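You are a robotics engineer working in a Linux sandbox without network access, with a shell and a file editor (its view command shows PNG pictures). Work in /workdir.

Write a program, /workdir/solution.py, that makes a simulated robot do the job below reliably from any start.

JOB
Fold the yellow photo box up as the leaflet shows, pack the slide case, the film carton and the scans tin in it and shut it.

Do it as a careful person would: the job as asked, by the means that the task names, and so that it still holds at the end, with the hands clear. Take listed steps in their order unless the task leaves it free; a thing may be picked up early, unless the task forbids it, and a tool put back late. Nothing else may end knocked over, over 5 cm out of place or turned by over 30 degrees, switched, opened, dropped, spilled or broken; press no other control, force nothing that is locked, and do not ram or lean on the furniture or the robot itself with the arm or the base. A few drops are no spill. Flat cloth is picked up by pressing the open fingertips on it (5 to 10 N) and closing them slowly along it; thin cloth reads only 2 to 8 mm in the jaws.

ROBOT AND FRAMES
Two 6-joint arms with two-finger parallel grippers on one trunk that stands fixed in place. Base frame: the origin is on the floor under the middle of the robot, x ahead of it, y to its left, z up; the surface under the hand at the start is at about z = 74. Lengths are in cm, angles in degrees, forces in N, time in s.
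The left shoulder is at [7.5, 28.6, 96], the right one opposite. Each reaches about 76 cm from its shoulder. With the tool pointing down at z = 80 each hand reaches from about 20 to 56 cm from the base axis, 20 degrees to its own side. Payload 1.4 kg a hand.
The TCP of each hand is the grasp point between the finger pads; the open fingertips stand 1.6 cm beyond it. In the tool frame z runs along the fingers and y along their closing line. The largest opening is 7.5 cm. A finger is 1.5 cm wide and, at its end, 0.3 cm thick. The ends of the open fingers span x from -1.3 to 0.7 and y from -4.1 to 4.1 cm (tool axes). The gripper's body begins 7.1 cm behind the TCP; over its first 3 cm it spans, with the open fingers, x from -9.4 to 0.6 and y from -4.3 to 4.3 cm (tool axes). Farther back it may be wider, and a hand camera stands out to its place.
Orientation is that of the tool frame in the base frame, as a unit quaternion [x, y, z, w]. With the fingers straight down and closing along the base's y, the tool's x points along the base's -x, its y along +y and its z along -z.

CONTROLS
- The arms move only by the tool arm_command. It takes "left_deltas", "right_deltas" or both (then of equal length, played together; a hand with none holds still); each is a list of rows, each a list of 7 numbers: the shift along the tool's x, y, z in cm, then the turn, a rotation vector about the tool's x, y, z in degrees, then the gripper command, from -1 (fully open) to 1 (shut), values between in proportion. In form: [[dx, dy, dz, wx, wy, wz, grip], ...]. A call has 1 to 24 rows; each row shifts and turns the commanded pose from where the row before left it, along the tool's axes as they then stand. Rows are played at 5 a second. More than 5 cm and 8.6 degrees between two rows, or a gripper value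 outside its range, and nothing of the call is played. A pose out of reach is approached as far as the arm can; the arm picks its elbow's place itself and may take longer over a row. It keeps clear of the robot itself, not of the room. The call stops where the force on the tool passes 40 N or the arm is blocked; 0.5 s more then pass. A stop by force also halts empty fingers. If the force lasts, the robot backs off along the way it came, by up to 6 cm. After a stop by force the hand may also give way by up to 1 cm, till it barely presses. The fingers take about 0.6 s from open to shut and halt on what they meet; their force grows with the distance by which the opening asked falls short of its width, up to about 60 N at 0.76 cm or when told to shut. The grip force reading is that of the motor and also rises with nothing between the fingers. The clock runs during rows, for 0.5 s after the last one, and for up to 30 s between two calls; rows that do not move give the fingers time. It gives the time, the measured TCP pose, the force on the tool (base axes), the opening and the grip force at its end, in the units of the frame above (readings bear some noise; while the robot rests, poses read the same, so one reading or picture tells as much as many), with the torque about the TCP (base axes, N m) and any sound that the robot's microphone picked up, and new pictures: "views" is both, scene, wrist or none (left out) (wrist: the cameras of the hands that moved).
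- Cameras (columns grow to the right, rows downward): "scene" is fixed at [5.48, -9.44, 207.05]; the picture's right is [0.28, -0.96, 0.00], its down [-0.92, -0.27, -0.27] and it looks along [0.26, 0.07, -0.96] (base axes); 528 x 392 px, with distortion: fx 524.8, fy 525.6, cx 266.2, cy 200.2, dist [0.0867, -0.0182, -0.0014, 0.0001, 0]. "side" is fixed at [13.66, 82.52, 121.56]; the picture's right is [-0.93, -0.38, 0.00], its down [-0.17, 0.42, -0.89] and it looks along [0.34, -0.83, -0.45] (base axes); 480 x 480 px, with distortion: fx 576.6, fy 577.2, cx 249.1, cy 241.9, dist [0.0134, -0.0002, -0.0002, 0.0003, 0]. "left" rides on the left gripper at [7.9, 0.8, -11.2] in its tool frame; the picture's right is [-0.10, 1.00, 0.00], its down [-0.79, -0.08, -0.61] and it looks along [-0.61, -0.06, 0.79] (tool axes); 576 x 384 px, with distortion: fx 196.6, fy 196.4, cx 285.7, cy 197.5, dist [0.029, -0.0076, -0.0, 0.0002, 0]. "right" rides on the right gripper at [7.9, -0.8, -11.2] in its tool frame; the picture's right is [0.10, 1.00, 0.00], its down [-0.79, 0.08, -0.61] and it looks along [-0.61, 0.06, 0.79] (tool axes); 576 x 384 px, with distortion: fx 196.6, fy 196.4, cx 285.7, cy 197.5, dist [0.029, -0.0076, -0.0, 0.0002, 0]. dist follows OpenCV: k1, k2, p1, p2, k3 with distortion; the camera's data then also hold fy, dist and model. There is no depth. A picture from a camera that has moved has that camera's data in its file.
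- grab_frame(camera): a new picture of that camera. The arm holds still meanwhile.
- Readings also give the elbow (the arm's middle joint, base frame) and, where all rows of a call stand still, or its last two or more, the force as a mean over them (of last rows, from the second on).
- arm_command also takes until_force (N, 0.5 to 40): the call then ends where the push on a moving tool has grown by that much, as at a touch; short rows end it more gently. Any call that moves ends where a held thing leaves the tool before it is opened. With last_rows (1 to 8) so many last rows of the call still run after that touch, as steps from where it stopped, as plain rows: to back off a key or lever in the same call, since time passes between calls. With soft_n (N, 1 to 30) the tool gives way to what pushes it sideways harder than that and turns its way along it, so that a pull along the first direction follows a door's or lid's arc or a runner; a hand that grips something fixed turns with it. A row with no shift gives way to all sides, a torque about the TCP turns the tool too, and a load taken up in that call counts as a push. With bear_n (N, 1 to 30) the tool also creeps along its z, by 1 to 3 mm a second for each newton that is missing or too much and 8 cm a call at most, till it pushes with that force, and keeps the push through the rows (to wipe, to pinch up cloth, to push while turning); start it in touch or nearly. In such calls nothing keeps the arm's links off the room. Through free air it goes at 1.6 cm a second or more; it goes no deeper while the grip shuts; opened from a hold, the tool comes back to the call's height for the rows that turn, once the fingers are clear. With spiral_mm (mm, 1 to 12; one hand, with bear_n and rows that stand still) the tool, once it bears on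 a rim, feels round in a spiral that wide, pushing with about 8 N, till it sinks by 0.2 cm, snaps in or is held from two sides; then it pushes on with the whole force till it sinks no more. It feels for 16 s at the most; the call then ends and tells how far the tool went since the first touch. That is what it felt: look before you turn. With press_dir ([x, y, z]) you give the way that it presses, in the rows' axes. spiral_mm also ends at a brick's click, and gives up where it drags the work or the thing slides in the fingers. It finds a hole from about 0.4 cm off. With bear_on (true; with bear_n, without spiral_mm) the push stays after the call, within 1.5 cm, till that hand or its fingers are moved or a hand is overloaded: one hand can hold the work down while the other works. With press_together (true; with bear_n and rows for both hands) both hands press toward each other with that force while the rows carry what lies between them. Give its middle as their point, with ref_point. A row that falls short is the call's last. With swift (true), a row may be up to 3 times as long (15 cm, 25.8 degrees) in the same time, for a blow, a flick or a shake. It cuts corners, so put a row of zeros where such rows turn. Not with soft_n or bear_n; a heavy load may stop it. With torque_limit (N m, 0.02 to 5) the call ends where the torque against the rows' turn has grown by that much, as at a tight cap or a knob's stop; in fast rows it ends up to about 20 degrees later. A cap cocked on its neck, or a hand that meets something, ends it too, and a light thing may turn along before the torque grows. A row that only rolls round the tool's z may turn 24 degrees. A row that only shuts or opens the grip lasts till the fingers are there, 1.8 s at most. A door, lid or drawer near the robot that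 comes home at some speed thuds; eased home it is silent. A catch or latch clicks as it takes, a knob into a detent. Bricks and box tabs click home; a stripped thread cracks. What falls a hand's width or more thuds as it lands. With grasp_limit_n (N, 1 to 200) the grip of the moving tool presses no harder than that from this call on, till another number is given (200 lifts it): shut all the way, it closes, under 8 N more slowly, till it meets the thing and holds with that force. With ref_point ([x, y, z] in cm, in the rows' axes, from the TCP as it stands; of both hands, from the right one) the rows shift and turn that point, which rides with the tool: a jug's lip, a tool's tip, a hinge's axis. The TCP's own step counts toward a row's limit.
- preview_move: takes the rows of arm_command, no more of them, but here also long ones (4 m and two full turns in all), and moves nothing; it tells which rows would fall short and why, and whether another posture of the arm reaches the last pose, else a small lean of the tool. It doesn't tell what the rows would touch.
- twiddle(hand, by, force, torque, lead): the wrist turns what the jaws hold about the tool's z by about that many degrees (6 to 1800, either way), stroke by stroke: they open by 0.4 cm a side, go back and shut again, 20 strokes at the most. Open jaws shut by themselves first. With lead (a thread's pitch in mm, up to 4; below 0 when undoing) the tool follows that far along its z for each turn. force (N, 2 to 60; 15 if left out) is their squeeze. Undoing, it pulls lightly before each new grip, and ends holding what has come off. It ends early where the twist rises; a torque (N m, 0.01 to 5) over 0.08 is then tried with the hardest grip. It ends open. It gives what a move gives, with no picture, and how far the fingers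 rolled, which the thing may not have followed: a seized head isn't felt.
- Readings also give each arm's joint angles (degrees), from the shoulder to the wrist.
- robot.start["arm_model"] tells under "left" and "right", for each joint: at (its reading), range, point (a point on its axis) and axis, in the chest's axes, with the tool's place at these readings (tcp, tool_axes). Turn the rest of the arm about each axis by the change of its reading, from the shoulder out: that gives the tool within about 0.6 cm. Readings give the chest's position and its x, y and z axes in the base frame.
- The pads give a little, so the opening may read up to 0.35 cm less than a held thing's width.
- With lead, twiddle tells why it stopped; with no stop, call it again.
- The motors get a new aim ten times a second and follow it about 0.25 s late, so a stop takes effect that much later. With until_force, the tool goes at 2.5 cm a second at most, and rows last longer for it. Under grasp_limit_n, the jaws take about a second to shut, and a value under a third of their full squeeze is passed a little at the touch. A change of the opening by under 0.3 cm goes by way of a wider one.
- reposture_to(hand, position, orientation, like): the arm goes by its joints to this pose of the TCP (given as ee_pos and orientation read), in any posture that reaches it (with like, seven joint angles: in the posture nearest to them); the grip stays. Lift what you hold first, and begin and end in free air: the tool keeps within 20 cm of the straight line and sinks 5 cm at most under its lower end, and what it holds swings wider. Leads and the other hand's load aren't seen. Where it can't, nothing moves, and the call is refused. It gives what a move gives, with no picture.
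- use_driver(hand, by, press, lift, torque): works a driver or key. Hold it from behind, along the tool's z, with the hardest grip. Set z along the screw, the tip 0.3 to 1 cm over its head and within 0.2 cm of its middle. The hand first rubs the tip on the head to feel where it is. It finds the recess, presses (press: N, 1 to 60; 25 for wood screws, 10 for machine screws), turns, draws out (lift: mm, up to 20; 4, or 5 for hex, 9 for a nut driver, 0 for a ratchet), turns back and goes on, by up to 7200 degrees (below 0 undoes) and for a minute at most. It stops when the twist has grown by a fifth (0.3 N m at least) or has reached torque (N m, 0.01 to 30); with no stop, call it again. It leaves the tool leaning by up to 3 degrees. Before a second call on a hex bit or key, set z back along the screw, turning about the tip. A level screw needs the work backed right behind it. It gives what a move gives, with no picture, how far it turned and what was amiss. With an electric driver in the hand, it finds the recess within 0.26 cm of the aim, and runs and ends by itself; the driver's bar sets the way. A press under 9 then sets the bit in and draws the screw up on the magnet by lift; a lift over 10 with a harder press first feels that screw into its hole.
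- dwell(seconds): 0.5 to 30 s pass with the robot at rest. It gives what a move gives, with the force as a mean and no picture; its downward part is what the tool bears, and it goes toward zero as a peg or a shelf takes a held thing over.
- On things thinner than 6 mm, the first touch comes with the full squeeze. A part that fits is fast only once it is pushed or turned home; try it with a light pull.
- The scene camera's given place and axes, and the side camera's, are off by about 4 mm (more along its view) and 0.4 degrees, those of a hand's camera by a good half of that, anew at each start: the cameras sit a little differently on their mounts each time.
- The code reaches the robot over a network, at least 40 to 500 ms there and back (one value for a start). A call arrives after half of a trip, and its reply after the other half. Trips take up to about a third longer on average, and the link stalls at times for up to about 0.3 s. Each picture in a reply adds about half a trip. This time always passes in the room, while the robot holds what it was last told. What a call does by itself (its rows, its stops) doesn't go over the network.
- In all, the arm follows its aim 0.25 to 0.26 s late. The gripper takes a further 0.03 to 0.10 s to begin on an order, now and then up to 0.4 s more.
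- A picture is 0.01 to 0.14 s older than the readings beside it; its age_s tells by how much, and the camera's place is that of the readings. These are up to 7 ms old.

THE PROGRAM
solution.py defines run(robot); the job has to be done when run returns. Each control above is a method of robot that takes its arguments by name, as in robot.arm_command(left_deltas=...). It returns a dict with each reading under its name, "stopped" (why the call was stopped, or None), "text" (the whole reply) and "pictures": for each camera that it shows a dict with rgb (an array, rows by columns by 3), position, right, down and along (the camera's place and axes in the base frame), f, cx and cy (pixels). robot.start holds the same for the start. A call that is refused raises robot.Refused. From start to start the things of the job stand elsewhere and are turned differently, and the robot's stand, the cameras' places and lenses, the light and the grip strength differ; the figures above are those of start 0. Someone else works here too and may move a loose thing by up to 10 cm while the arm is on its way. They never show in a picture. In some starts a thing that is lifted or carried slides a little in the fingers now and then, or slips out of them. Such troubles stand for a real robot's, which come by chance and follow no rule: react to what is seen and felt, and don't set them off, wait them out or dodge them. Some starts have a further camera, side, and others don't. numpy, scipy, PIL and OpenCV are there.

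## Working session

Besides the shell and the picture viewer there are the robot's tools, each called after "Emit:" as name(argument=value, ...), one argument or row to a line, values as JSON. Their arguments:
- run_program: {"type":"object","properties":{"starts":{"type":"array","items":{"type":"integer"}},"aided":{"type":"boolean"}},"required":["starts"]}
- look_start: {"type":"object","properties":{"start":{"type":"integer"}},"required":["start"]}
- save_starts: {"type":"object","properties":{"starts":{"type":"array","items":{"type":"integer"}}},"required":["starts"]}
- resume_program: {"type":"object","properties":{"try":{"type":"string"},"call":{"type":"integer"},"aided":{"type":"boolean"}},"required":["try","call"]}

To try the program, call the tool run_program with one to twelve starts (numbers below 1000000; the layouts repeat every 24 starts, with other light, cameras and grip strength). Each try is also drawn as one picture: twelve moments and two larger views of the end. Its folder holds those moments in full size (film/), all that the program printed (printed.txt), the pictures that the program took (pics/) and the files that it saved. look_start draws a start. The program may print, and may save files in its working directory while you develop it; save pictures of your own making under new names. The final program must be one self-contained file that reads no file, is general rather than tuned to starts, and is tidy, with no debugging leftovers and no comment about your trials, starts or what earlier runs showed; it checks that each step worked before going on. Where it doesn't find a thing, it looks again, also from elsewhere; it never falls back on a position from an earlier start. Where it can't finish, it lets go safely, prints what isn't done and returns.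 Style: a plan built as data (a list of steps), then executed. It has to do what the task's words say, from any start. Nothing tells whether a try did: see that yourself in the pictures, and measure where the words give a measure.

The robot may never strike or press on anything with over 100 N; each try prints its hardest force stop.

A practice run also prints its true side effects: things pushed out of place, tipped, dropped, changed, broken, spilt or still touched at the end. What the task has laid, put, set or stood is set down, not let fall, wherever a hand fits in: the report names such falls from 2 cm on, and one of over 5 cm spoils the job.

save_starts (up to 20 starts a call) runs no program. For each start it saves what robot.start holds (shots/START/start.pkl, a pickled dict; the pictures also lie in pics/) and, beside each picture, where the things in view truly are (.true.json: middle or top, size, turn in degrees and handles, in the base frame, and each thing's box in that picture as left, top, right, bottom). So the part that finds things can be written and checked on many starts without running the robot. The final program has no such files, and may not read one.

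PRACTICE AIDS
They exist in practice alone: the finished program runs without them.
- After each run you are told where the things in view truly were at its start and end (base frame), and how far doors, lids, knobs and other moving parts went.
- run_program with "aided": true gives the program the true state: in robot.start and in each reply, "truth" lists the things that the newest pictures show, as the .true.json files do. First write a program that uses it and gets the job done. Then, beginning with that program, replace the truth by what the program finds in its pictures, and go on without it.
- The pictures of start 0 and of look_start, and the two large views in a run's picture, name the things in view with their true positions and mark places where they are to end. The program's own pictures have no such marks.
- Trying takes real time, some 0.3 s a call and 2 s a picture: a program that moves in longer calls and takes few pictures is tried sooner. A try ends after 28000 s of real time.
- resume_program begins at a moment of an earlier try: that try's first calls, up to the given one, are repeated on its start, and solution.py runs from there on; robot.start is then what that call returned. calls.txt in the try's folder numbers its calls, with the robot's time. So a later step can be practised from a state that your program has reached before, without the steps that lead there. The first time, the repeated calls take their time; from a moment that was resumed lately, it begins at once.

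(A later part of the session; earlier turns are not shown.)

```bash
cd /workdir && cat src/g_kmove.py; sed -n 1,140p src/d_vision.py
```

```text
# ---------------------------------------------------------------- moving the box and the things
class Mover(Worker):
    """Slides the box to where the arms can work on it, and picks up and sets down the things."""

    def fits(self, places, angles=None):
        """Whether the card is clear of the leaflet and, where it stands up, of the robot's beam."""
        rim = self.card(angles, parts=['rim'])[::6]
        p, R = frame(places)
        points = p[:, None] + rim @ transposed(R)
        return (self.leaflet_gap(points) > 1.5).all(1) & ((points[..., 0] > 18) | (rim[:, 2] < 2)).all(1)

    def raised_sides(self):
        return [side for side in ('left side', 'right side') if self.angle(side) > 45]

    def serves(self, stroke, place, angles=None, limit=BEARABLE - 2):
        """Whether a stroke can be done well with the box at this place, once the things are out of the way."""
        return self.supported(stroke, place) and self.consider(stroke, frame(place), self.things, angles)[0] < limit

    def find_place(self, steps):
        """The place for the box that serves the longest run of the coming steps, with room for error.

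        All places are rated roughly, then the best ones in full.  A flat blank is only slid a little, for one step.
        """
        here, states, gains, rated = self.belief['box'], [{}], [], []
        costs, going = norm((PLACES - here) / [20, 20, 45]) + 1.5 * norm((PLACES - MIDST) / [8, 6, 12]), self.fits(PLACES)
        if not self.raised_sides():
            steps, costs, going = steps[:1], norm((PLACES - here) / 3), going & (abs(PLACES[:, 2] - here[2]) <= 2.5)
        for k, step in enumerate(steps):
            states.append({**states[-1], **step.leaves})
            cost = np.full(len(PLACES), 25.0)
            going[going] = self.supported(step.stroke, PLACES[going]) & self.fits(PLACES[going], states[-1])
            if going.any():
                cost[going] = np.minimum(step.stroke.rough_costs(PLACES[going]), 25)
            going &= cost < BEARABLE - 2
            steady = uniform_filter(cost.reshape([len(axis) for axis in AXES]), 3, mode='nearest').ravel()
            gains.append(going * 0.93 ** k * (4 - np.minimum(steady, 12) / 4))
        gains = np.array(gains)
        while gains[0].any():
            i = np.where(gains[0] > 0, costs - gains.sum(0), np.inf).argmin()
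            if i in rated:
                return PLACES[i]
            rated.append(i)
            run, passable = 0, self.fits(np.linspace(here, PLACES[i], 6)[2:]).all()
            while (passable and run < len(steps) and gains[run, i]
                   and self.serves(steps[run].stroke, PLACES[i], states[run], BEARABLE - (4.5 if run else 2))):
                run += 1
            if run < len(steps) and gains[run, i]:
                gains[run:, norm((PLACES - PLACES[i]) / [2.5, 3.5, 7]) < 1] = 0
        raise Failed('there is no place for the box where the arms can do that')

    def relocate(self, steps):
        """Clears the things away and slides the box, so that the first of the steps is within reach."""
        self.let_go()
        self.search([thing for thing in self.things if thing.packed is None])
        stroke, here = steps[0].stroke, self.belief['box'].copy()
        stays = self.serves(stroke, here)
        place = here if stays else self.find_place(steps)
        p, R = frame(np.linspace(here, place, 8))
        swept = p[:, None] + self.card()[::5] @ transposed(R)
        arm = self.consider(stroke, frame(place), self.things)[3].reshape(-1, 3)
        busy = cKDTree(np.vstack([*swept, arm[arm[:, 2] < TABLE + 7]])[:, :2])
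        for thing in self.things:
            if thing.packed is None and busy.query(self.body(thing)[:, :2])[0].min() < 3:
                self.set_aside(thing, busy)
        for _ in range(0 if stays else 4):
            self.carry(place)
            off = (self.belief['box'] - place) / [1.5, 1.5, 5 if self.raised_sides() else np.inf]
            if norm(off) < 1 and self.serves(stroke, self.belief['box']):
                break

    def carry(self, place):
        """Takes the box by a raised side wall and slides it toward a place (x, y, yaw), as far as one grip allows."""
        here = self.belief['box'].copy()
        strokes = [carry_stroke(side, self.angle(side)) for side in self.raised_sides()]
        for share, limit in ((1, 5), (0.7, 5), (1, BEARABLE), (0.7, BEARABLE), (0.45, BEARABLE), (0.25, BEARABLE)):
            places = np.linspace(here, here + share * (place - here), 5)
            options = [self.grip_for(stroke, hand, places) for stroke in strokes for hand in HANDS]
            cost, hand, i, spheres, stroke = min(options, key=lambda option: option[0], default=[np.inf] * 5)
            if cost < limit:
                break
        else:
            p, R = frame(here)
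            way = (place - here) * [1, 1, 0]
            return self.drag(p + grid([-5, 0, 5], [-4, 3, 10], CARD) @ R.T, unit(way) * min(norm(way), 10), 'box')
        stroke.hand, stroke.stance = hand, stroke.stances[i]
        self.make_way(OTHER[hand], spheres)
        self.come_over(stroke)
        self.trace(stroke, stroke.ways[1])
        self.arms.grip(hand, 0.0, rows=4, grasp_limit_n=12)
        p, R, _ = stroke.poses(frame(places[1:, None]), stroke.ways[1])
        self.arms.follow(hand, p, R, speed=10, spin=25, rest=1)
        self.belief.expect('box', places[-1], [0.8, 0.8, 3])
        self.trace(stroke, stroke.ways[::-1], rest=1)
        self.look(hand)

    def grip_for(self, stroke, hand, places):
        """The best stance in which the hand can take the box through places: cost, hand, stance, spheres, stroke."""
        p, R, _ = stroke.poses(frame(places[0]), stroke.ways, stroke.stances)
        numbers, costs, _ = postures(hand, p, R, 4.5, stroke.costs, self.room(stroke.touched))
        p, R, _ = stroke.poses(frame(places), stroke.ways[1], stroke.stances[numbers])
        cost, _, i, spheres, _ = choose(p, R, np.full(len(places), 4.5), costs, self.room([*PANELS, *self.things]), hands=[hand])
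        return cost, hand, None if i is None else numbers[i], spheres, stroke

    def drag(self, spots, way, what):
        """Presses the shut fingertips on one of the spots and slides the box or the thing under them along a way."""
        spot, tilt, bearing, twist = grid(np.arange(len(spots)), [0, 20, 35, 48], np.arange(0, 360, 30), np.arange(0, 360, 45)).T
        R = turn(np.c_[cosd(bearing), sind(bearing), 0 * bearing], tilt) @ turn(Z, twist) @ DOWN
        p = (spots[spot.astype(int)] - R @ (TIP * Z))[:, None] + [5 * Z, 0 * Z, way / 2, way]
        R = np.repeat(R[:, None], 4, 1)
        cost, hand, i, spheres, _ = choose(p, R, np.zeros(4), (tilt / 25) ** 2, self.room(PANELS if what == 'box' else [what]))
        if hand is None:
            raise Failed('it cannot be reached')
        p, R = p[i], R[i]
        self.make_way(OTHER[hand], spheres)
        self.go(hand, p[0], R[0])
        self.arms.grip(hand, 0.0, rows=3, grasp_limit_n=25)
        self.arms.settle(hand, p[1] + Z, R[1])
        self.arms.follow(hand, p[1:], R[1:], pushes=np.outer([0, 3, 3], unit(way)) - 9 * Z, points=p[1:] + R[1:] @ (TIP * Z), speed=4)
        self.arms.follow(hand, p[3] + 6 * Z, R[3], rest=1)
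        if what == 'box':
            self.belief.expect('box', self.belief['box'] + way, [2, 2, 8])
            self.look(hand)
        else:
            self.search([what])

    def set_aside(self, thing, busy):
        """Puts a thing on a free spot of the table, away from the busy points and handy for the right hand."""
        spots, radius = grid(np.arange(24, 62, 2.0), np.arange(-50, 50, 2.0), 0), norm(thing.size[:2]) / 2
        for _ in range(4):
            others = [norm((spots - other.place)[:, :2]) for other in self.things if other is not thing and other.packed is None]
            spare = np.array([busy.query(spots[:, :2])[0] - 1.5, -self.table.outside(spots), self.leaflet_gap(spots) - 2.5,
                              np.min(others, 0, initial=99) - 4.5 + 0 * spots[:, 0]]) - radius
            costs = np.maximum(2.5 - spare, 0).sum(0) + np.maximum(8 - spare[0], 0) / 2.5 + norm((spots - thing.place)[:, :2]) / 30
            costs += norm((spots - HANDY) / 16) + np.maximum(norm(spots - [6, -30, 0]) - 44, 0) / 2
            good = np.flatnonzero((spare > 0).all(0))
            best = good[np.argsort(costs[good])][:120]
            spot, yaw = grid(np.r_[best[:6], best[6::5]], np.arange(0, 360, 30)).T
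            if not len(best):
                break
            if self.transfer(thing, spots[spot.astype(int)] + np.outer(yaw, Z), costs[spot.astype(int)]):
                return
            self.drag(thing.at(thing.place, thing.size * Z), self.free_way(thing), thing)
        raise Failed(f'the {thing.name} cannot be moved out of the way')

    def free_way(self, thing):
        """A way along which a thing can be slid to where it lies freer and handier."""
        length, bearing = grid([4, 9], np.arange(0, 360, 20)).T
        ways, (p, R) = length[:, None] * np.c_[cosd(bearing), sind(bearing), 0 * bearing], self.belief.box()
        tree = cKDTree(np.vstack([p + self.card() @ R.T, *[self.body(other) for other in self.things if other is not thing]])[:, :2])
        ends = thing.place + ways
        gaps = tree.query(thing.at(np.linspace(thing.place, ends, 4, axis=1), thing.body[::5])[..., :2])[0].min(-1)
        safe = (gaps.min(1) > min(gaps[0, 0], 2) - 0.5) & (self.table.outside(ends) < -5) & (self.leaflet_gap(ends) > 6)
        if not safe.any():
            raise Failed(f'the {thing.name} cannot be reached')
        return ways[np.where(safe, np.maximum(5 - gaps[:, -1], 0) + norm((ends - HANDY)[:, :2]) / 4, np.inf).argmin()]

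    def openings(self, thing, p, R):
        """How far the jaws can be open as they come down round a thing."""
        points = self.room([thing]).tree.data
        return jaw_room(p, R, points[norm((points - thing.place)[:, :2]) < 14])

    def plan_transfer(self, thing, targets, costs, floor):
        """The cheapest way to take a thing to one of the targets: hand, grasp, target, carrying height and spheres."""
        gp, gR, skew, grasp_costs = grasps(thing)
        room, best = self.room([thing], slack=0.7), (np.inf,) + (None,) * 5
        targets = np.c_[targets[:, :2], thing.place[2] + (targets[:, 2] - thing.place[2] + 180) % 360 - 180]
        routes = np.linspace(thing.place, targets, 9, axis=1)
        p, R = frame(thing.place + np.outer(skew, Z))
        pick = p + apply(R, gp), R @ gR
        gaps = self.openings(thing, *pick)
        grasp_costs += np.where(gaps >= np.where(skew, OPEN, thing.size[1] + 1.3), 0.8 * (OPEN - gaps), np.inf)
        for height in (7.3, 12) if floor else (4.8, 7.3, 12):
            clear = room.tree.query(thing.at(routes, thing.body[::23], height))[0].min((1, 2)) > 0.9
            for hand in HANDS:
                p, R = pick[0][:, None] + np.outer([height, 0], Z), np.repeat(pick[1][:, None], 2, 1)
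                numbers, pick_costs, _ = postures(hand, p, R, thing.size[1] + 1.3, grasp_costs, room)
                k, t = grid(np.arange(min(len(numbers), 26)), np.flatnonzero(clear)).astype(int).T
                p, R = frame(routes[t][:, [0, 4, 8, 8]])
                p = p + apply(R, gp[numbers[k], None]) + np.outer([height] * 3 + [floor], Z)
                cost, _, i, spheres, _ = choose(p, R @ gR[numbers[k], None], np.full(4, thing.size[1] + 1), pick_costs[k] + costs[t], room, hands=[hand])
                if cost < best[0]:
                    g = numbers[k[i]]
                    best = cost, hand, (gp[g], gR[g], skew[g]), routes[t[i], -1], height, spheres
            if best[1]:
                break
        return best[1:]

    def transfer(self, thing, targets, costs, floor=0.0):
        """Picks a thing up and sets it down at the best of the targets (x, y, yaw); gives False if none can be reached."""
        def pose(places, lift):
            p, R = frame(places)
            return p + R @ grasp[0] + lift * Z, R @ grasp[1]

        for _ in range(3):
            hand, grasp, target, height, spheres = self.plan_transfer(thing, targets, costs, floor)
            if hand is None:
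                return False
            planned, box = thing.place, self.belief['box'].copy()
            self.make_way(OTHER[hand], spheres)
            self.go(hand, *pose(planned + grasp[2] * Z, height))
            self.arms.grip(hand, OPEN, rows=4)
            self.spot(hand, thing)
            start, lying = thing.place + grasp[2] * Z, CARD * self.in_box(thing.place)
            gap = self.openings(thing, *pose(start, lying))
            if norm((thing.place - planned) / [3, 3, 20]) < 1 and gap > thing.size[1] + 0.8:
                break
        else:
            raise Failed(f'the {thing.name} cannot be taken')
        self.arms.settle(hand, *pose(start, max(thing.size[2] + 0.3, 5.5 * (gap < OPEN))), gap)
        self.arms.follow(hand, *pose(start, lying), speed=4, rest=1)
        self.arms.grip(hand, 0.0, rows=6, grasp_limit_n=22)
        width = self.arms.gap(hand)
        if not -0.35 < width - thing.size[1] < 0.08:
            self.arms.grip(hand, gap, rows=4)
            self.arms.follow(hand, *pose(start, height))
            raise Failed(f'the {thing.name} is not alone in the jaws')
        route = np.linspace(start, target, 7)
        self.arms.follow(hand, *pose(route, height), speed=10, spin=30, rest=1)
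        self.keeps(hand, thing, width)
        if floor and self.stays(hand):
            target = self.in_room(self.in_box_frame(target, box))
        elif floor:
            self.arms.follow(hand, *pose(route[::-1], height), speed=10, spin=30)
            target, floor = start, lying
        self.arms.settle(hand, *pose(target, min(height - 0.7, 5.5)))
        for _ in range(4):
            self.keeps(hand, thing, width)
            above = self.lower(hand, *pose(target, floor))
            if above < 1.3:
                break
            self.arms.follow(hand, *pose(target, floor + above + 1))
            target = target + 0.7 * self.way_out(thing, target, above)
            self.arms.settle(hand, *pose(target, floor + above + 1))
        self.arms.grip(hand, min(width + 1.1, OPEN), rows=4)
        self.arms.follow(hand, *pose(target, height), rest=1)
        thing.place = target
        self.spot(hand, thing)
        return True

    def stays(self, hand):
        """Whether the hand's camera shows the box about where it was."""
        try:
            self.confirm(hand)
        except Failed:
            return False
        return True

    def lower(self, hand, p, R):
        """Goes down toward a pose until what the hand holds bears on something; gives the height that is left."""
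        for _ in range(4):
            stopped = self.arms.follow(hand, p - 0.6 * Z, R, speed=2.5, rest=1, until_force=7.0)
            above = (self.arms.pose(hand)[0] - p)[2]
            if above < 0.5 or not stopped:
                break
            self.arms.shift(hand, -0.5 * Z, speed=2)
            self.arms.wait(0.5)
            if above - (self.arms.pose(hand)[0] - p)[2] < 0.2:
                break
        return (self.arms.pose(hand)[0] - p)[2]

    def way_out(self, thing, place, above):
        """Which way a thing has to go that has come to rest so far above the floor."""
        outline = Outline(thing.at(place, thing.corners))
        others = [self.body(other) for other in self.things if other is not thing and other.size[2] > above - 0.8]
        p, R = self.belief.box()
        card = self.card()
        points = np.vstack([*others, p + card[card[:, 2] > 1] @ R.T])
        return unit((place - points[outline.outside(points).argmin()]) * [1, 1, 0])

    def keeps(self, hand, thing, width):
        if self.arms.gap(hand) < width - 0.7:
            raise Failed(f'the {thing.name} slipped out of the jaws')

    def in_box_frame(self, place, box=None):
        box = self.belief['box'] if box is None else box
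        return (place - box) @ turn(Z, box[2])

    def in_room(self, places):
        return self.belief['box'] + places @ self.belief.box()[1].T

    def in_box(self, place):
        return (abs(self.in_box_frame(place)[:2]) < [8.65, 7.65]).all()

    def spot(self, hand, thing):
        """Takes a close look at a thing through the camera of the hand that is over it."""
        view = self.view(hand)
        self.belief.fit(view)
        view.eye, view.axes = self.belief.camera(view)
        height, width = view.clear.shape
        rays = view.rays(grid(np.arange(1, height, 3), np.arange(1, width, 3))[:, ::-1]) @ view.axes.T
        eye = self.belief.camera_in_box(view)[0]
        depth = card_depth(panel_poses(self.belief.angles()), eye, rays @ self.belief.box()[1])
        hidden = np.isfinite(depth) & (eye[2] + np.nan_to_num(depth, posinf=0) * rays[:, 2] > thing.size[2] + 0.4)
        hidden = cv2.resize(hidden.reshape(len(range(1, height, 3)), -1).astype(np.float32), (width, height))
        for other in self.things:
            if other is not thing and other.packed is not None:
                pixels = view.project(view.local(self.body(other)))
                if np.isfinite(pixels).all():
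                    cv2.fillConvexPoly(hidden, cv2.convexHull(pixels.astype(np.int32)), 1.0)
        place, merit = thing.fit(Colours(view, self.things), thing.place, 3, CARD * self.in_box(thing.place), hidden)
        if merit < 0.3:
            raise Failed(f'the {thing.name} is not where it was')
        thing.place = place

    def slots(self, thing):
        """Free places for a thing in the box frame and their costs; the slots may be mirrored either way."""
        places, packed = grid(np.arange(-5, 5.05, 0.1), np.arange(-4, 4.6, 0.1), thing.slot[2]), [t for t in self.things if t.packed is not None]

        def misplaced(thing, places, mirror):
            return norm((places - thing.slot * mirror - [0, 0.3, 0])[..., :2]) ** 2

        mirrors = grid([-1, 1], [-1, 1], 1)
        misfits = np.array([sum(misplaced(other, other.packed, mirror) for other in packed) for mirror in mirrors])
        costs = np.min([3 * misplaced(thing, places, mirror) + 1 - mirror[1] for mirror in mirrors[misfits < misfits.min() + 6]], 0)
        beyond = (abs(thing.at(places, thing.corners)[..., :2] - [0, 0.3]) - [6.7, 5.4]).max((1, 2))
        costs += np.where((beyond < 0.8) & (costs < 8), 12 * np.maximum(beyond, 0) ** 2, np.inf)
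        for other in packed:
            theirs = other.at(other.packed, other.corners)
            apart = np.maximum(Outline(theirs).beyond(thing.at(places, thing.corners)),
                               Outline(thing.corners).beyond((theirs - places[:, None] * [1, 1, 0]) @ turn(Z, places[:, 2])))
            costs += np.where(apart > 0.3, 12 * np.maximum(1.4 - apart, 0) ** 2, np.inf)
        picked = []
        for i in np.argsort(costs)[:np.isfinite(costs).sum()]:
            if len(picked) < 24 and all(norm((places[i] - places[j]) / [1, 1, 45]) > 0.55 for j in picked):
                picked.append(i)
        if not picked:
            raise Failed(f'there is no room in the box for the {thing.name}')
        which, yaw = grid(picked, np.arange(0, 360, 30 if thing.round else 180)).T
        return places[which.astype(int)] + np.outer(yaw, Z), costs[which.astype(int)]

    def pack(self, thing):
        """Sets a thing down on the floor of the box, by way of a handier spot on the table if need be."""
        self.let_go()
        self.watch(self.view('scene'))
        for _ in range(5):
            self.within_reach(pack_stroke(), self.things)
            places, costs = self.slots(thing)
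            moved = self.transfer(thing, self.in_room(places), costs, CARD)
            reach = abs(thing.at(self.in_box_frame(thing.place), thing.corners)[:, :2] - [0, 0.3])
            if (reach < ([7.4, 6.3] if moved else [8.1, 6.8])).all():
                thing.packed = self.in_box_frame(thing.place)
                return
            if not moved:
                p, R = self.belief.box()
                self.set_aside(thing, cKDTree((p + self.card()[::5] @ R.T)[:, :2]))
        raise Failed(f'the {thing.name} does not lie well in the box')


# ---------------------------------------------------------------- seeing
HINGES = [name for name in PANELS if name != 'base']


def camera_axes(picture):
    return Rotation.from_matrix(np.array([picture['right'], picture['down'], picture['along']]).T).as_matrix()


class View:
    """A picture, with the joint angles of the arm that took it."""

    def __init__(self, name, picture, mount):
        self.name, self.picture = name, picture
        self.pose = np.array(picture['position'], float), camera_axes(picture)
        if mount:
            R = self.pose[1] @ mount[1].T
            self.joints = joints_for(name, self.pose[0] - R @ mount[0], R)[0]
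        self.rgb = picture['rgb'].astype(np.float32)
        red, green, blue = np.moveaxis(self.rgb, -1, 0)
        self.light = (red + green + blue) / 3
        self.tint = green - blue
        self.yellow = np.clip((self.tint / (3 * self.light + 20) - 0.12) / 0.12, 0, 1) * (red > 0.9 * green)
        self.clear = np.ones(self.light.shape, np.float32)
        self.eye, self.axes = self.pose

    def local(self, points):
        return (points - self.eye) @ self.axes

    def project(self, local):
        """Pixels of points given in the camera's axes; NaN where it cannot see them."""
        c = self.picture
        k1, k2, p1, p2, k3 = c['dist']
        depth = np.where(local[..., 2] > 0.4 * norm(local), local[..., 2], np.nan)
        x, y = local[..., 0] / depth, local[..., 1] / depth
        r = x * x + y * y
        s = 1 + r * (k1 + r * (k2 + r * k3))
        return np.stack([c['cx'] + c['f'] * (x * s + 2 * p1 * x * y + p2 * (r + 2 * x * x)),
                         c['cy'] + c['fy'] * (y * s + 2 * p2 * x * y + p1 * (r + 2 * y * y))], -1)

    def rays(self, pixels):
        c = self.picture
        K = np.array([[c['f'], 0, c['cx']], [0, c['fy'], c['cy']], [0, 0, 1]])
        flat = cv2.undistortPoints(np.asarray(pixels, float).reshape(-1, 1, 2), K, np.array(c['dist'], float))
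        return unit(np.c_[flat[:, 0], np.ones(len(flat))])

    def sample(self, image, local):
        """The image's values at points given in the camera's axes; NaN outside it."""
        pixels = np.nan_to_num(self.project(local), nan=-9.0)
        return map_coordinates(image, [pixels[..., 1], pixels[..., 0]], order=1, cval=np.nan, output=np.float32)

    def hide(self, centres, radii):
        """Marks what these spheres may cover as not clear."""
        local = self.local(centres)
        ahead = (norm(local) > radii + 3) & (local[:, 2] > 0)
        height, width = self.clear.shape
        rays = self.rays(np.stack(np.meshgrid(np.arange(2, width, 4), np.arange(2, height, 4)), -1))
        covered = (rays @ local[ahead].T > np.sqrt(norm(local[ahead]) ** 2 - radii[ahead] ** 2)).any(1)
        self.clear *= 1 - cv2.resize(covered.reshape(-1, len(range(2, width, 4))).astype(np.float32), (width, height))


class Belief:
    """Gaussian estimate of the box (place, hinge angles) and of the errors of arms and cameras."""

    def __init__(self, start):
        self.slots, mean, spread = {}, [], []
        parts = [('box', [0] * 3, [50] * 3)] + [(name, [0], [0.2]) for name in HINGES]
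        for hand in HANDS:
            parts += [((hand, 'joints'), [0, 0, 0, -1, 0, 0], [0.7, 0.8, 1.0, 2.5, 1.5, 2.0]),
                      ((hand, 'stand'), [0, 0, 0, 0, -0.8, 0], [0.3, 0.3, 0.3, 0.5, 0.5, 0.2]),
                      ((hand, 'mount'), [0] * 6, [0.2] * 3 + [0.25] * 3), ((hand, 'play'), [0] * 6, [1] * 6)]
        parts += [(('scene', 'mount'), [0] * 6, [0.5] * 3 + [0.4] * 3), (('scene', 'play'), [0] * 6, [1] * 6)]
        for key, value, sigma in parts:
            self.slots[key] = np.arange(len(mean), len(mean) + len(value))
            mean += value
            spread += sigma
        self.x, self.cov = np.array(mean, float), np.diag(np.square(spread))
        self.mounts = {'scene': None}
        for hand in HANDS:
            R = Rotation.from_quat(start[hand + '_orientation']).as_matrix()
            picture = start['pictures'][hand]
            self.mounts[hand] = R.T @ np.subtract(picture['position'], start[hand + '_ee_pos']), R.T @ camera_axes(picture)

    def __getitem__(self, key):
        return self.x[self.slots[key]]

    def expect(self, key, value=None, spread=None):
        """Sets a part of the estimate and forgets how it depended on the rest."""
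        i = self.slots[key]
        if value is not None:
            self.x[i] = value
        if spread is not None:
            self.cov[i], self.cov[:, i] = 0, 0
            self.cov[i, i] = np.square(spread)

    def loosen(self, key, spread):
        i = self.slots[key]
        self.cov[i, i] += np.square(spread)

    def angles(self):
        return {name: float(self[name][0]) for name in HINGES}

    def box(self):
        return frame(self['box'])

    def true_pose(self, hand, q):
        """Where the tool truly is when its joints read q."""
        p, R = tool_pose(hand, q + self[hand, 'joints'])
        stand, play = self[hand, 'stand'], self[hand, 'play']
        lean = turn(stand[3:])
        return (p - TABLE * Z) @ lean.T + TABLE * Z + stand[:3] + play[:3], turn(play[3:]) @ lean @ R

    def reading_for(self, hand, p, R):
        """What the joints read when the tool truly is at this pose."""
        stand, play = self[hand, 'stand'], self[hand, 'play']
        lean = turn(stand[3:])
        q, _ = joints_for(hand, (p - TABLE * Z - stand[:3] - play[:3]) @ lean + TABLE * Z, lean.T @ turn(-play[3:]) @ R)
        return q - self[hand, 'joints']

    def camera(self, view):
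        mount = self[view.name, 'mount']
        if view.name == 'scene':
            mount = mount + self['scene', 'play']
            return view.pose[0] + mount[:3], turn(mount[3:]) @ view.pose[1]
        p, R = self.true_pose(view.name, view.joints)
        offset, axes = self.mounts[view.name]
        return p + R @ (offset + mount[:3]), R @ turn(mount[3:]) @ axes

    def camera_in_box(self, view):
        (eye, axes), (p, R) = self.camera(view), self.box()
        return (eye - p) @ R, R.T @ axes

    def camera_rates(self, view):
        """How the camera shifts and turns in the box frame as each part of the estimate grows."""
        eye, axes = self.camera_in_box(view)
        shifts, spins = np.zeros((2, len(self.x), 3))
        for key, slot in self.slots.items():
            for i in slot if key == 'box' or key[0] == view.name else ():
                self.x[i] += 0.01
                moved = self.camera_in_box(view)
                self.x[i] -= 0.01
```

```bash
cd /workdir && sed -n 140,330p src/d_vision.py; cat src/c_box.py; cat dev/tamps.py
```

```text
                self.x[i] -= 0.01
                shifts[i], spins[i] = (moved[0] - eye) / 0.01, np.radians(rotvec(moved[1] @ axes.T)) / 0.01
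        return shifts, spins

    def outline(self, view, names, rated=True):
        """The edges of the named panels as the view should show them.

        Gives their points, the outward direction across each (one pixel long), the direction along it where
        its ribbed cut shows, whether card lies behind a plain one, and how many pixels each moves outward as
        each part of the estimate grows.
        """
        poses = panel_poses(self.angles())
        eye, axes = self.camera_in_box(view)
        points = card_points(poses, 'rim', names)
        owner = np.concatenate([[name] * len(PANELS[name].rim) for name in names])
        outward = np.vstack([PANELS[name].rim_normals @ poses[name][1].T for name in names])
        upward = np.array([poses[name][1][:, 2] for name in owner])
        across = unit(np.cross(np.cross(upward, outward), points - eye))
        across *= np.sign((across * outward).sum(1))[:, None]
        pixel = np.maximum(norm(points - eye)[:, None] / view.picture['f'], 0.06)
        along, thickness = np.cross(upward, outward), CARD * (across * upward).sum(1)
        cut = np.concatenate([RIBBED[name] for name in names]) & ((outward * (eye - points)).sum(1) > 0)
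        cut &= np.minimum(abs(thickness) / 1.7, norm(np.cross(along, unit(points - eye))) / 8.5) > pixel[:, 0]
        points = points + upward * (np.sign(thickness) * ~cut)[:, None] * CARD / 2
        distance = norm(points - eye)
        behind = card_depth(poses, eye, unit(points + across * 0.06 - eye))
        free = (behind > distance + 0.7) & (card_depth(poses, eye, unit(points - eye)) > distance - 0.7)
        backed = np.isfinite(card_depth(poses, eye, unit(points + across * pixel * 3 - eye)))
        free &= cut | (backed == np.isfinite(behind))
        local = (points - eye) @ axes
        free &= view.sample(view.clear, local) > 0.9
        shifts, spins = self.camera_rates(view) if rated else np.zeros((2, len(self.x), 3))
        rates = -across @ shifts.T - np.cross(points - eye, across) @ spins.T
        for name in names:
            mine, hinge = owner == name, name
            while hinge != 'base':
                p, R = poses[hinge]
                arm = points[mine] - p - R @ PANELS[hinge].hinge
                rates[mine, self.slots[hinge][0]] = np.radians(np.cross(arm, across[mine]) @ R @ PANELS[hinge].axis)
                hinge = PANELS[hinge].parent
        return [part[free] for part in (local, across * pixel @ axes, along @ axes * cut[:, None], backed & ~cut, rates / pixel, owner)]

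    def fit(self, view, hinges=()):
        """Updates the estimate from the card's edges; gives the share of them that was found."""
        self.expect((view.name, 'play'), 0, [0.15] * 3 + [0.1 if view.name == 'scene' else 0.35] * 3)
        if not hinges:
            return self.match(view, list(PANELS))
        prior, cov = self.x.copy(), self.cov.copy()
        self.match(view, [name for name in PANELS if not any(name in family(hinge) for hinge in hinges)])
        for _ in range(2):
            angles = [self.search(view, hinge) for hinge in hinges]
            self.x, self.cov = prior.copy(), cov.copy()
            for hinge, angle in zip(hinges, angles):
                self.expect(hinge, angle, 3)
            share = self.match(view, list(PANELS))
            if share and all(2 * self.seen[hinge][0] >= self.seen[hinge][1] for hinge in hinges):
                break
        return share

    def decide(self, view, guesses):
        """Fits the view with each of several sets of hinge angles, keeps the best fit and gives its number."""
        prior, results = (self.x, self.cov), []
        for (number, angles), anew in product(enumerate(guesses), (False, True)):
            self.x, self.cov = prior[0].copy(), prior[1].copy()
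            for name, angle in angles.items():
                self.expect(name, angle, 4)
            if anew:
                self.expect('box', find_box(view, self.angles(), self['box'], (5, 5, 8)), [1, 1, 3])
            if self.fit(view):
                results.append((sum(1.5 * good - 0.5 * total for good, total in self.seen.values()) - 12 * anew, number, self.x, self.cov))
        _, best, self.x, self.cov = max(results, key=lambda result: result[0], default=(0, None, *prior))
        return best

    def search(self, view, hinge):
        """Sets a hinge to the angle that explains the view best, nearness to the expected one counting a little."""
        expected, scores = self[hinge][0], {}
        for angle in np.arange(0, 91 if 'side' in hinge else 103, 3.0):
            self.expect(hinge, angle)
            local, across, along, backed = self.outline(view, family(hinge), False)[:4]
            offset, found = find_edges(view, local, across, along, backed, np.full(len(local), 5), 5)
            support = np.where(found, 1 - abs(offset) / 8, -0.5) * np.where(backed, 0.5, 1)
            scores[angle] = support.sum() - abs(angle - expected) / 8
        self.expect(hinge, max(scores, key=scores.get))
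        return self[hinge][0]

    def match(self, view, names):
        prior, stiffness, cov = self.x.copy(), np.linalg.inv(self.cov), self.cov
        for widest in (30, 22, 14, 9, 6, 4, 3):
            local, across, along, backed, rates, owner = self.outline(view, names)
            if len(local) < 30:
                break
            reach = np.clip(3 * np.sqrt(((rates @ self.cov) * rates).sum(1)), 3, widest)
            offset, found = find_edges(view, local, across, along, backed, reach, widest)
            step = np.zeros(len(prior))
            for scale in (2, 1, 0.5, 0.5):
                miss = offset - rates @ step
                weight = found / (1 + (miss / (scale * reach)) ** 2) ** 2 / (0.8 * reach) ** 2
                information = stiffness + rates.T @ (rates * weight[:, None])
                step = np.linalg.solve(information, rates.T @ (weight * offset) + stiffness @ (prior - self.x))
            self.x += step
            cov = np.linalg.inv(information)
        else:
            good = found & (abs(miss) < 2)
            share = good[~backed].sum() / max((~backed).sum(), 40)
            self.seen = {name: (int(good[owner == name].sum()), int((owner == name).sum())) for name in PANELS}
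            if share > 0.5:
                self.cov = cov
                return share
        self.x = prior
        return 0.0


def find_edges(view, local, across, along, backed, reach, widest):
    """For each expected edge point: how many pixels outward it truly lies, and whether it was found."""
    steps = np.arange(-widest - 3, widest + 3.1, 0.5)
    line = local[:, None] + across[:, None] * steps[:, None]
    yellow, tint, light = (view.sample(image, line) for image in (view.yellow, view.tint, view.light))
    windows = np.lib.stride_tricks.sliding_window_view(np.stack([yellow, tint, light]), 13, axis=-1)
    inner, outer = windows[..., :6].mean(-1), windows[..., 7:].mean(-1)
    shade = np.minimum(abs(inner[2] - outer[2]) / (inner[2] + outer[2] + 10) * 12, 1.2) * np.minimum(inner[0], outer[0])
    score = np.nan_to_num(np.where(backed[:, None], shade, inner[0] - outer[0]))
    cut, away = along.any(1), abs(steps[6:-6]) / reach[:, None]
    score[cut] = ribs(view, line[cut], along[cut])[:, 6:-6]
    best = np.where(away > 1, -1, score - 0.2 * away).argmax(1)
    rows = np.arange(len(best))
    profile = np.nan_to_num(np.where(backed[:, None], windows[2][rows, best], windows[1][rows, best]))
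    drop = profile[:, :1] - profile[:, -1:]
    inside = np.clip((profile - profile[:, -1:]) / np.where(abs(drop) < 1, 1, drop), 0, 1)
    return steps[best] + np.where(cut, 3, 0.5 * (inside.sum(1) - 0.5)), score[rows, best] > 0.45


def ribs(view, lines, along):
    """For points on lines across some edges, how much light and dark take turns along the edge."""
    light = view.sample(view.light, lines[:, :, None] + along[:, None, None] * np.linspace(-0.5, 0.5, 9)[:, None])
    turns = (abs(np.diff(light)).sum(-1) - abs(light[..., -1] - light[..., 0])) / (light.mean(-1) + 25)
    return np.sqrt(gaussian_filter1d(abs(np.nan_to_num(turns)), 3.0, axis=1)) - 0.1


def best_place(score, middle, span, step):
    """The place (x, y, yaw) with the highest score, which is a function of many poses."""
    for _ in range(3):
        xs, ys, yaws = (m + np.arange(-s, s + 1e-6, d) for m, s, d in zip(middle, span, step))
        places = grid(yaws, xs, ys)[:, [1, 2, 0]]
        scores = np.concatenate([score(*frame(part)) for part in np.split(places, len(yaws))])
        middle, span, step = places[scores.argmax()], np.array(step), np.array(step) / 3
    return middle


def gathered(view, image, p, R, points):
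    """The sum of an image over some points, for each of their poses."""
    return np.nan_to_num(view.sample(image, view.local(p[:, None] + points @ transposed(R)))).sum(1)


def find_box(view, angles, middle, span):
    """Rough place of the box, folded to these angles."""
    card, around = card_points(panel_poses(angles), 'face'), grid(np.arange(-18, 19, 2.0), np.arange(-23, 36, 2.0), 0)
    apart = cKDTree(card[:, :2]).query(around[:, :2])[0]
    ring, image = around[(apart > 1.2) & (apart < 3.5)], (2 * view.yellow - 1) * view.clear
    return best_place(lambda p, R: gathered(view, image, p, R, card[::9]) - gathered(view, image, p, R, ring), middle, span, (2.5, 2.5, 8))


def leaflet_face(across, up):
    """Points on the leaflet's face, from the middle of its foot."""
    across, up = np.broadcast_arrays(across, up)
    return np.stack([14.4 * up, across, 26.5 * up], -1).reshape(-1, 3)


def find_leaflet(views, table, box):
    """The place of the bright leaflet on the table near the box, which has to be hidden in the views."""
    across, up = np.linspace(-20, 20, 15), np.linspace(0.03, 0.96, 10)
    face, foot = leaflet_face(across[:, None], up), leaflet_face(across, 0)
    ring = np.vstack([foot - 1.2 * X, foot - 2.5 * X, foot - 4 * X, leaflet_face(22.2, up), leaflet_face(-22.2, up)])
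    images = {}
    for view in views:
        if (view.yellow > 0.9).sum() > 500:
            bright = cv2.morphologyEx(view.rgb[..., 1], cv2.MORPH_CLOSE, np.ones((7, 7)))
            bright /= np.percentile(view.rgb[view.yellow > 0.9, 1], 60)
            images[view] = np.clip((bright - 0.85) / 0.15, -1, 1) * view.clear

    def score(p, R):
        total = -20 * (np.maximum(table.outside(p[:, None] + foot @ transposed(R)).max(1) - 8, 0) + np.maximum(norm(p - box) - 40, 0))
        for view, image in images.items():
            facing = np.maximum((unit(view.eye - p - R @ face.mean(0)) * (R @ [-0.88, 0, 0.48])).sum(1), 0.1)
            total += facing * gathered(view, image, p, R, face) - gathered(view, np.maximum(image, 0), p, R, ring)
        return total

    return best_place(score, (57, 18, 0), (30, 36, 56), (3, 3, 8))


# ---------------------------------------------------------------- the blank
CARD, WALL = 0.27, 5.3


class Panel:
    """A convex piece of the flat blank, hinged to its parent."""

    def __init__(self, parent, hinge, out, corners):
        self.parent = parent
        self.hinge = np.array([*hinge, CARD / 2])
        self.out = np.array([*out, 0.0])
        self.axis = np.cross(self.out, Z)
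        corners = np.array([[x, y, CARD / 2] for x, y in corners])
        if np.cross(corners[1] - corners[0], corners[2] - corners[1])[2] < 0:
            corners = corners[::-1]
        self.corners = corners
        edges = np.roll(corners, -1, 0) - corners
        self.normals = unit(np.cross(edges, Z))
        rim = [(c + e * t, n) for c, e, n in zip(corners, edges, self.normals)
               for t in (np.arange(int(norm(e) / 0.4) + 1) + 0.5) / (int(norm(e) / 0.4) + 1)]
        self.rim, self.rim_normals = map(np.array, zip(*rim))
        grid = np.stack(np.meshgrid(np.arange(-13.65, 14, 0.7), np.arange(-18.9, 32, 0.7), CARD / 2), -1).reshape(-1, 3)
        self.face = grid[self.outside(grid) < -0.1]

    def outside(self, points):
        return (points @ self.normals.T - (self.corners * self.normals).sum(1)).max(-1)


def make_panels():
    def strip(y0, w0, y1, w1):
        return [(-w0, y0), (w0, y0), (w1, y1), (-w1, y1)]

    panels = {
        'base': Panel(None, (0, 0), (0, 1), strip(-7.65, 8.65, 7.65, 8.65)),
        'front wall': Panel('base', (0, -7.65), (0, -1), strip(-7.65, 8.78, -12.97, 8.78)),
        'wall top': Panel('front wall', (0, -12.97), (0, -1), strip(-12.97, 8.4, -13.64, 8.4)),
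        'inner wall': Panel('wall top', (0, -13.64), (0, -1), strip(-13.64, 8.4, -18.73, 8.13)),
        'back wall': Panel('base', (0, 7.65), (0, 1), strip(7.65, 8.6, 12.95, 8.6)),
        'lid': Panel('back wall', (0, 12.95), (0, 1), strip(12.95, 8.25, 27.2, 8.25)),
        'flap': Panel('lid', (0, 27.2), (0, 1), strip(27.2, 7.75, 31.75, 6.55))}
    wing = [(8.2, 13.5), (9.2, 13.8), (10.2, 14.6), (11.3, 16.1), (12.7, 18.65), (12.7, 24.9), (8.2, 26.6)]
    ear = [(9.0, 7.33), (13.8, 7.33), (13.8, 11.3), (12.75, 13.28), (9.0, 13.28)]
    for side, s in (('left', -1), ('right', 1)):
        panels[side + ' side'] = Panel('base', (8.65 * s, 0), (s, 0),
                                       [(8.65 * s, -7.33), (13.97 * s, -7.33), (13.97 * s, 7.33), (8.65 * s, 7.33)])
        panels[side + ' wing'] = Panel('lid', (8.2 * s, 21.7), (s, 0), [(x * s, y) for x, y in wing])
        for end, e in (('front', -1), ('back', 1)):
            panels[f'{side} {end} ear'] = Panel(side + ' side', (11.3 * s, 7.33 * e), (0, e),
                                                [(x * s, y * e) for x, y in ear])
    return panels


PANELS = make_panels()


def ribbed(name):
    """Which points of a panel's rim lie on a cut across the flutes of the card."""
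    panel = PANELS[name]
    beyond = panel.rim + 0.15 * panel.rim_normals
    return (abs(panel.rim_normals[:, 0]) > 0.75) & np.all([other.outside(beyond) > 0 for other in PANELS.values()], 0)


RIBBED = {name: ribbed(name) for name in PANELS}


def family(name):
    """A panel and all that hang on it."""
    return [name] + [kin for child, panel in PANELS.items() if panel.parent == name for kin in family(child)]


def span(name):
    """How far from its hinge a panel ends, with all that hang on it."""
    return max(((PANELS[kin].corners - PANELS[name].hinge) @ PANELS[name].out).max() for kin in family(name))


def panel_poses(angles):
    """For each panel the pose that takes its points on the flat blank into the box frame."""
    poses = {'base': (np.zeros(3), np.eye(3))}
    for name, panel in PANELS.items():
        if panel.parent:
            p, R = poses[panel.parent]
            fold = turn(panel.axis, angles.get(name, 0.0))
            poses[name] = (p + R @ (panel.hinge - fold @ panel.hinge), R @ fold)
    return poses


def card_points(poses, part, names=PANELS):
    return np.vstack([poses[n][0] + getattr(PANELS[n], part) @ poses[n][1].T for n in names])


def card_depth(poses, eye, rays, skip=()):
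    """How far along each ray from the eye (box frame) the nearest card lies."""
    depth = np.full(len(rays), np.inf)
    for name, (p, R) in poses.items():
        if name not in skip:
            origin, way = (eye - p) @ R, rays @ R
            t = (CARD / 2 - origin[2]) / np.where(abs(way[:, 2]) < 1e-9, 1e-9, way[:, 2])
            hit = (t > 0) & (PANELS[name].outside(origin + t[:, None] * way) < 0.02)
            depth = np.where(hit, np.minimum(depth, t), depth)
    return depth


import sys,re,glob
for run in sys.argv[1:]:
    st={}; on=False; out=[]
    for l in open(f'runs/{run}/log.txt'):
        if l.startswith('=='):
            on='roll the' in l; st.update(re.findall(r'(\w+)=(-?\d+)',l))
        if not re.match(r'\d+ [lr] ',l): 
            if on and 'RECOVER' in l: out.append('\n   RECOVER')
            continue
        st.update(re.findall(r'(\w+)=(-?\d+)(?= |$)',l))
        m=re.search(r'^(\d+) r a(\S+) I\[(\S+) (\S+)\].* r(\S+) F\[(\S+) (\S+) (\S+)\] g(\S+)',l)
        if on and m and float(m[9])<1.3:
            t=re.search(r',t(\d)',l)
            s=f"{st.get('FW')}/{st.get('WT')}/{st.get('IW')}"
            if float(m[8])>15: out.append(f" {s}:F{m[8]}"+('*'*l.count('click')))
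            elif 'click' in l or not out or 'F' in out[-1] or 'REC' in out[-1]: out.append(f"\n   {m[1]} {s} S{st.get('LS')},{st.get('RS')} g{m[9]}"+('*'*l.count('click')))
    print(run,''.join(out))
```

```bash
cd /workdir && grep -il refus runs/04[6-9]_*/log.txt | head -30; grep -i -h refus runs/04[6-9]_*/log.txt | cut -c1-260 | head -40; cat dev/tap.py | head -120
```

```text
runs/046_start13/log.txt
runs/048_start46/log.txt
runs/049_start30/log.txt
runs/049_start35/log.txt
279 REFUSED reposture_to it found no way there; nothing moved
277 REFUSED reposture_to it found no way there; nothing moved
282 REFUSED reposture_to it found no way there; nothing moved
175 REFUSED reposture_to it found no way there; nothing moved
187 REFUSED reposture_to it found no way there; nothing moved
199 REFUSED reposture_to it found no way there; nothing moved
211 REFUSED reposture_to it found no way there; nothing moved
223 REFUSED reposture_to it found no way there; nothing moved
235 REFUSED reposture_to it found no way there; nothing moved
250 REFUSED reposture_to it found no way there; nothing moved

# ======== development tap (not part of the final program)
import pickle,time as _time
np.set_printoptions(suppress=True,precision=2,linewidth=200)
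LOG=open('log.txt','w')
def log(*a): print(*a,file=LOG,flush=True)
SHORT={'left side':'LS','right side':'RS','left front ear':'LFE','right front ear':'RFE','left back ear':'LBE','right back ear':'RBE','front wall':'FW','wall top':'WT','inner wall':'IW','back wall':'BW','lid':'LID','flap':'FLAP','left wing':'LW','right wing':'RW'}
def things(r):
    t=r.get('truth') or []
    if isinstance(t,dict): t=t['things']
    return {x['name'].replace('yellow photo box ','').replace('lid wing','wing').replace('lid flap','flap'):x for x in t}
def f1(v): return '['+' '.join(f'{x:.1f}' for x in v)+']'
def f2(v): return '['+' '.join(f'{x:.2f}' for x in v)+']'
class Tap:
    def __init__(s,robot):
        s.r=robot; s.start=robot.start; s.Refused=robot.Refused; s.n=0; s.rec=[]; s.T=things(robot.start); s.shown={}; s.t0=_time.time(); s.hook=None; s.keep(('start',{}),robot.start)
    def keep(s,call,r):
        s.rec.append((call,{k:({c:{a:b for a,b in p.items() if a!='rgb'} for c,p in v.items()} if k=='pictures' else v) for k,v in r.items()}))
        if s.n%10==0: s.save()
    def save(s): pickle.dump(s.rec,open('rec.pkl','wb'))
    def changes(s):
        now={SHORT[n]:f"{s.T[n]['now']:.0f}".replace('-0','0') for n in SHORT if n in s.T}
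        b=s.T.get('yellow photo box')
        if b: now['B']=f"{b['centre'][0]},{b['centre'][1]},{b['yaw']:.0f}"+(f",z{b['centre'][2]}" if abs(b['centre'][2]-74.1)>.15 else '')+(f",t{b['tilt']}" if b['tilt'] else '')
        for n in ('slide case','film carton','scans tin'):
            t=s.T.get(n)
            if t: now[n[:2]]=','.join(f'{v:.1f}' for v in t['centre'])+f",{t['yaw']:.0f}"+(f",t{t['tilt']}" if t['tilt'] else '')
        out=' '.join(f'{k}={v}' for k,v in now.items() if s.shown.get(k,'0')!=v); s.shown=now; return out
    def __getattr__(s,name):
        def call(**k):
            s.n+=1
            try: r=getattr(s.r,name)(**k)
            except s.Refused as e: log(s.n,'REFUSED',name,e); raise
            s.T.update(things(r)); s.keep((name,k),r)
            if s.hook: s.hook(name,k,r)
            return r
        return call
```

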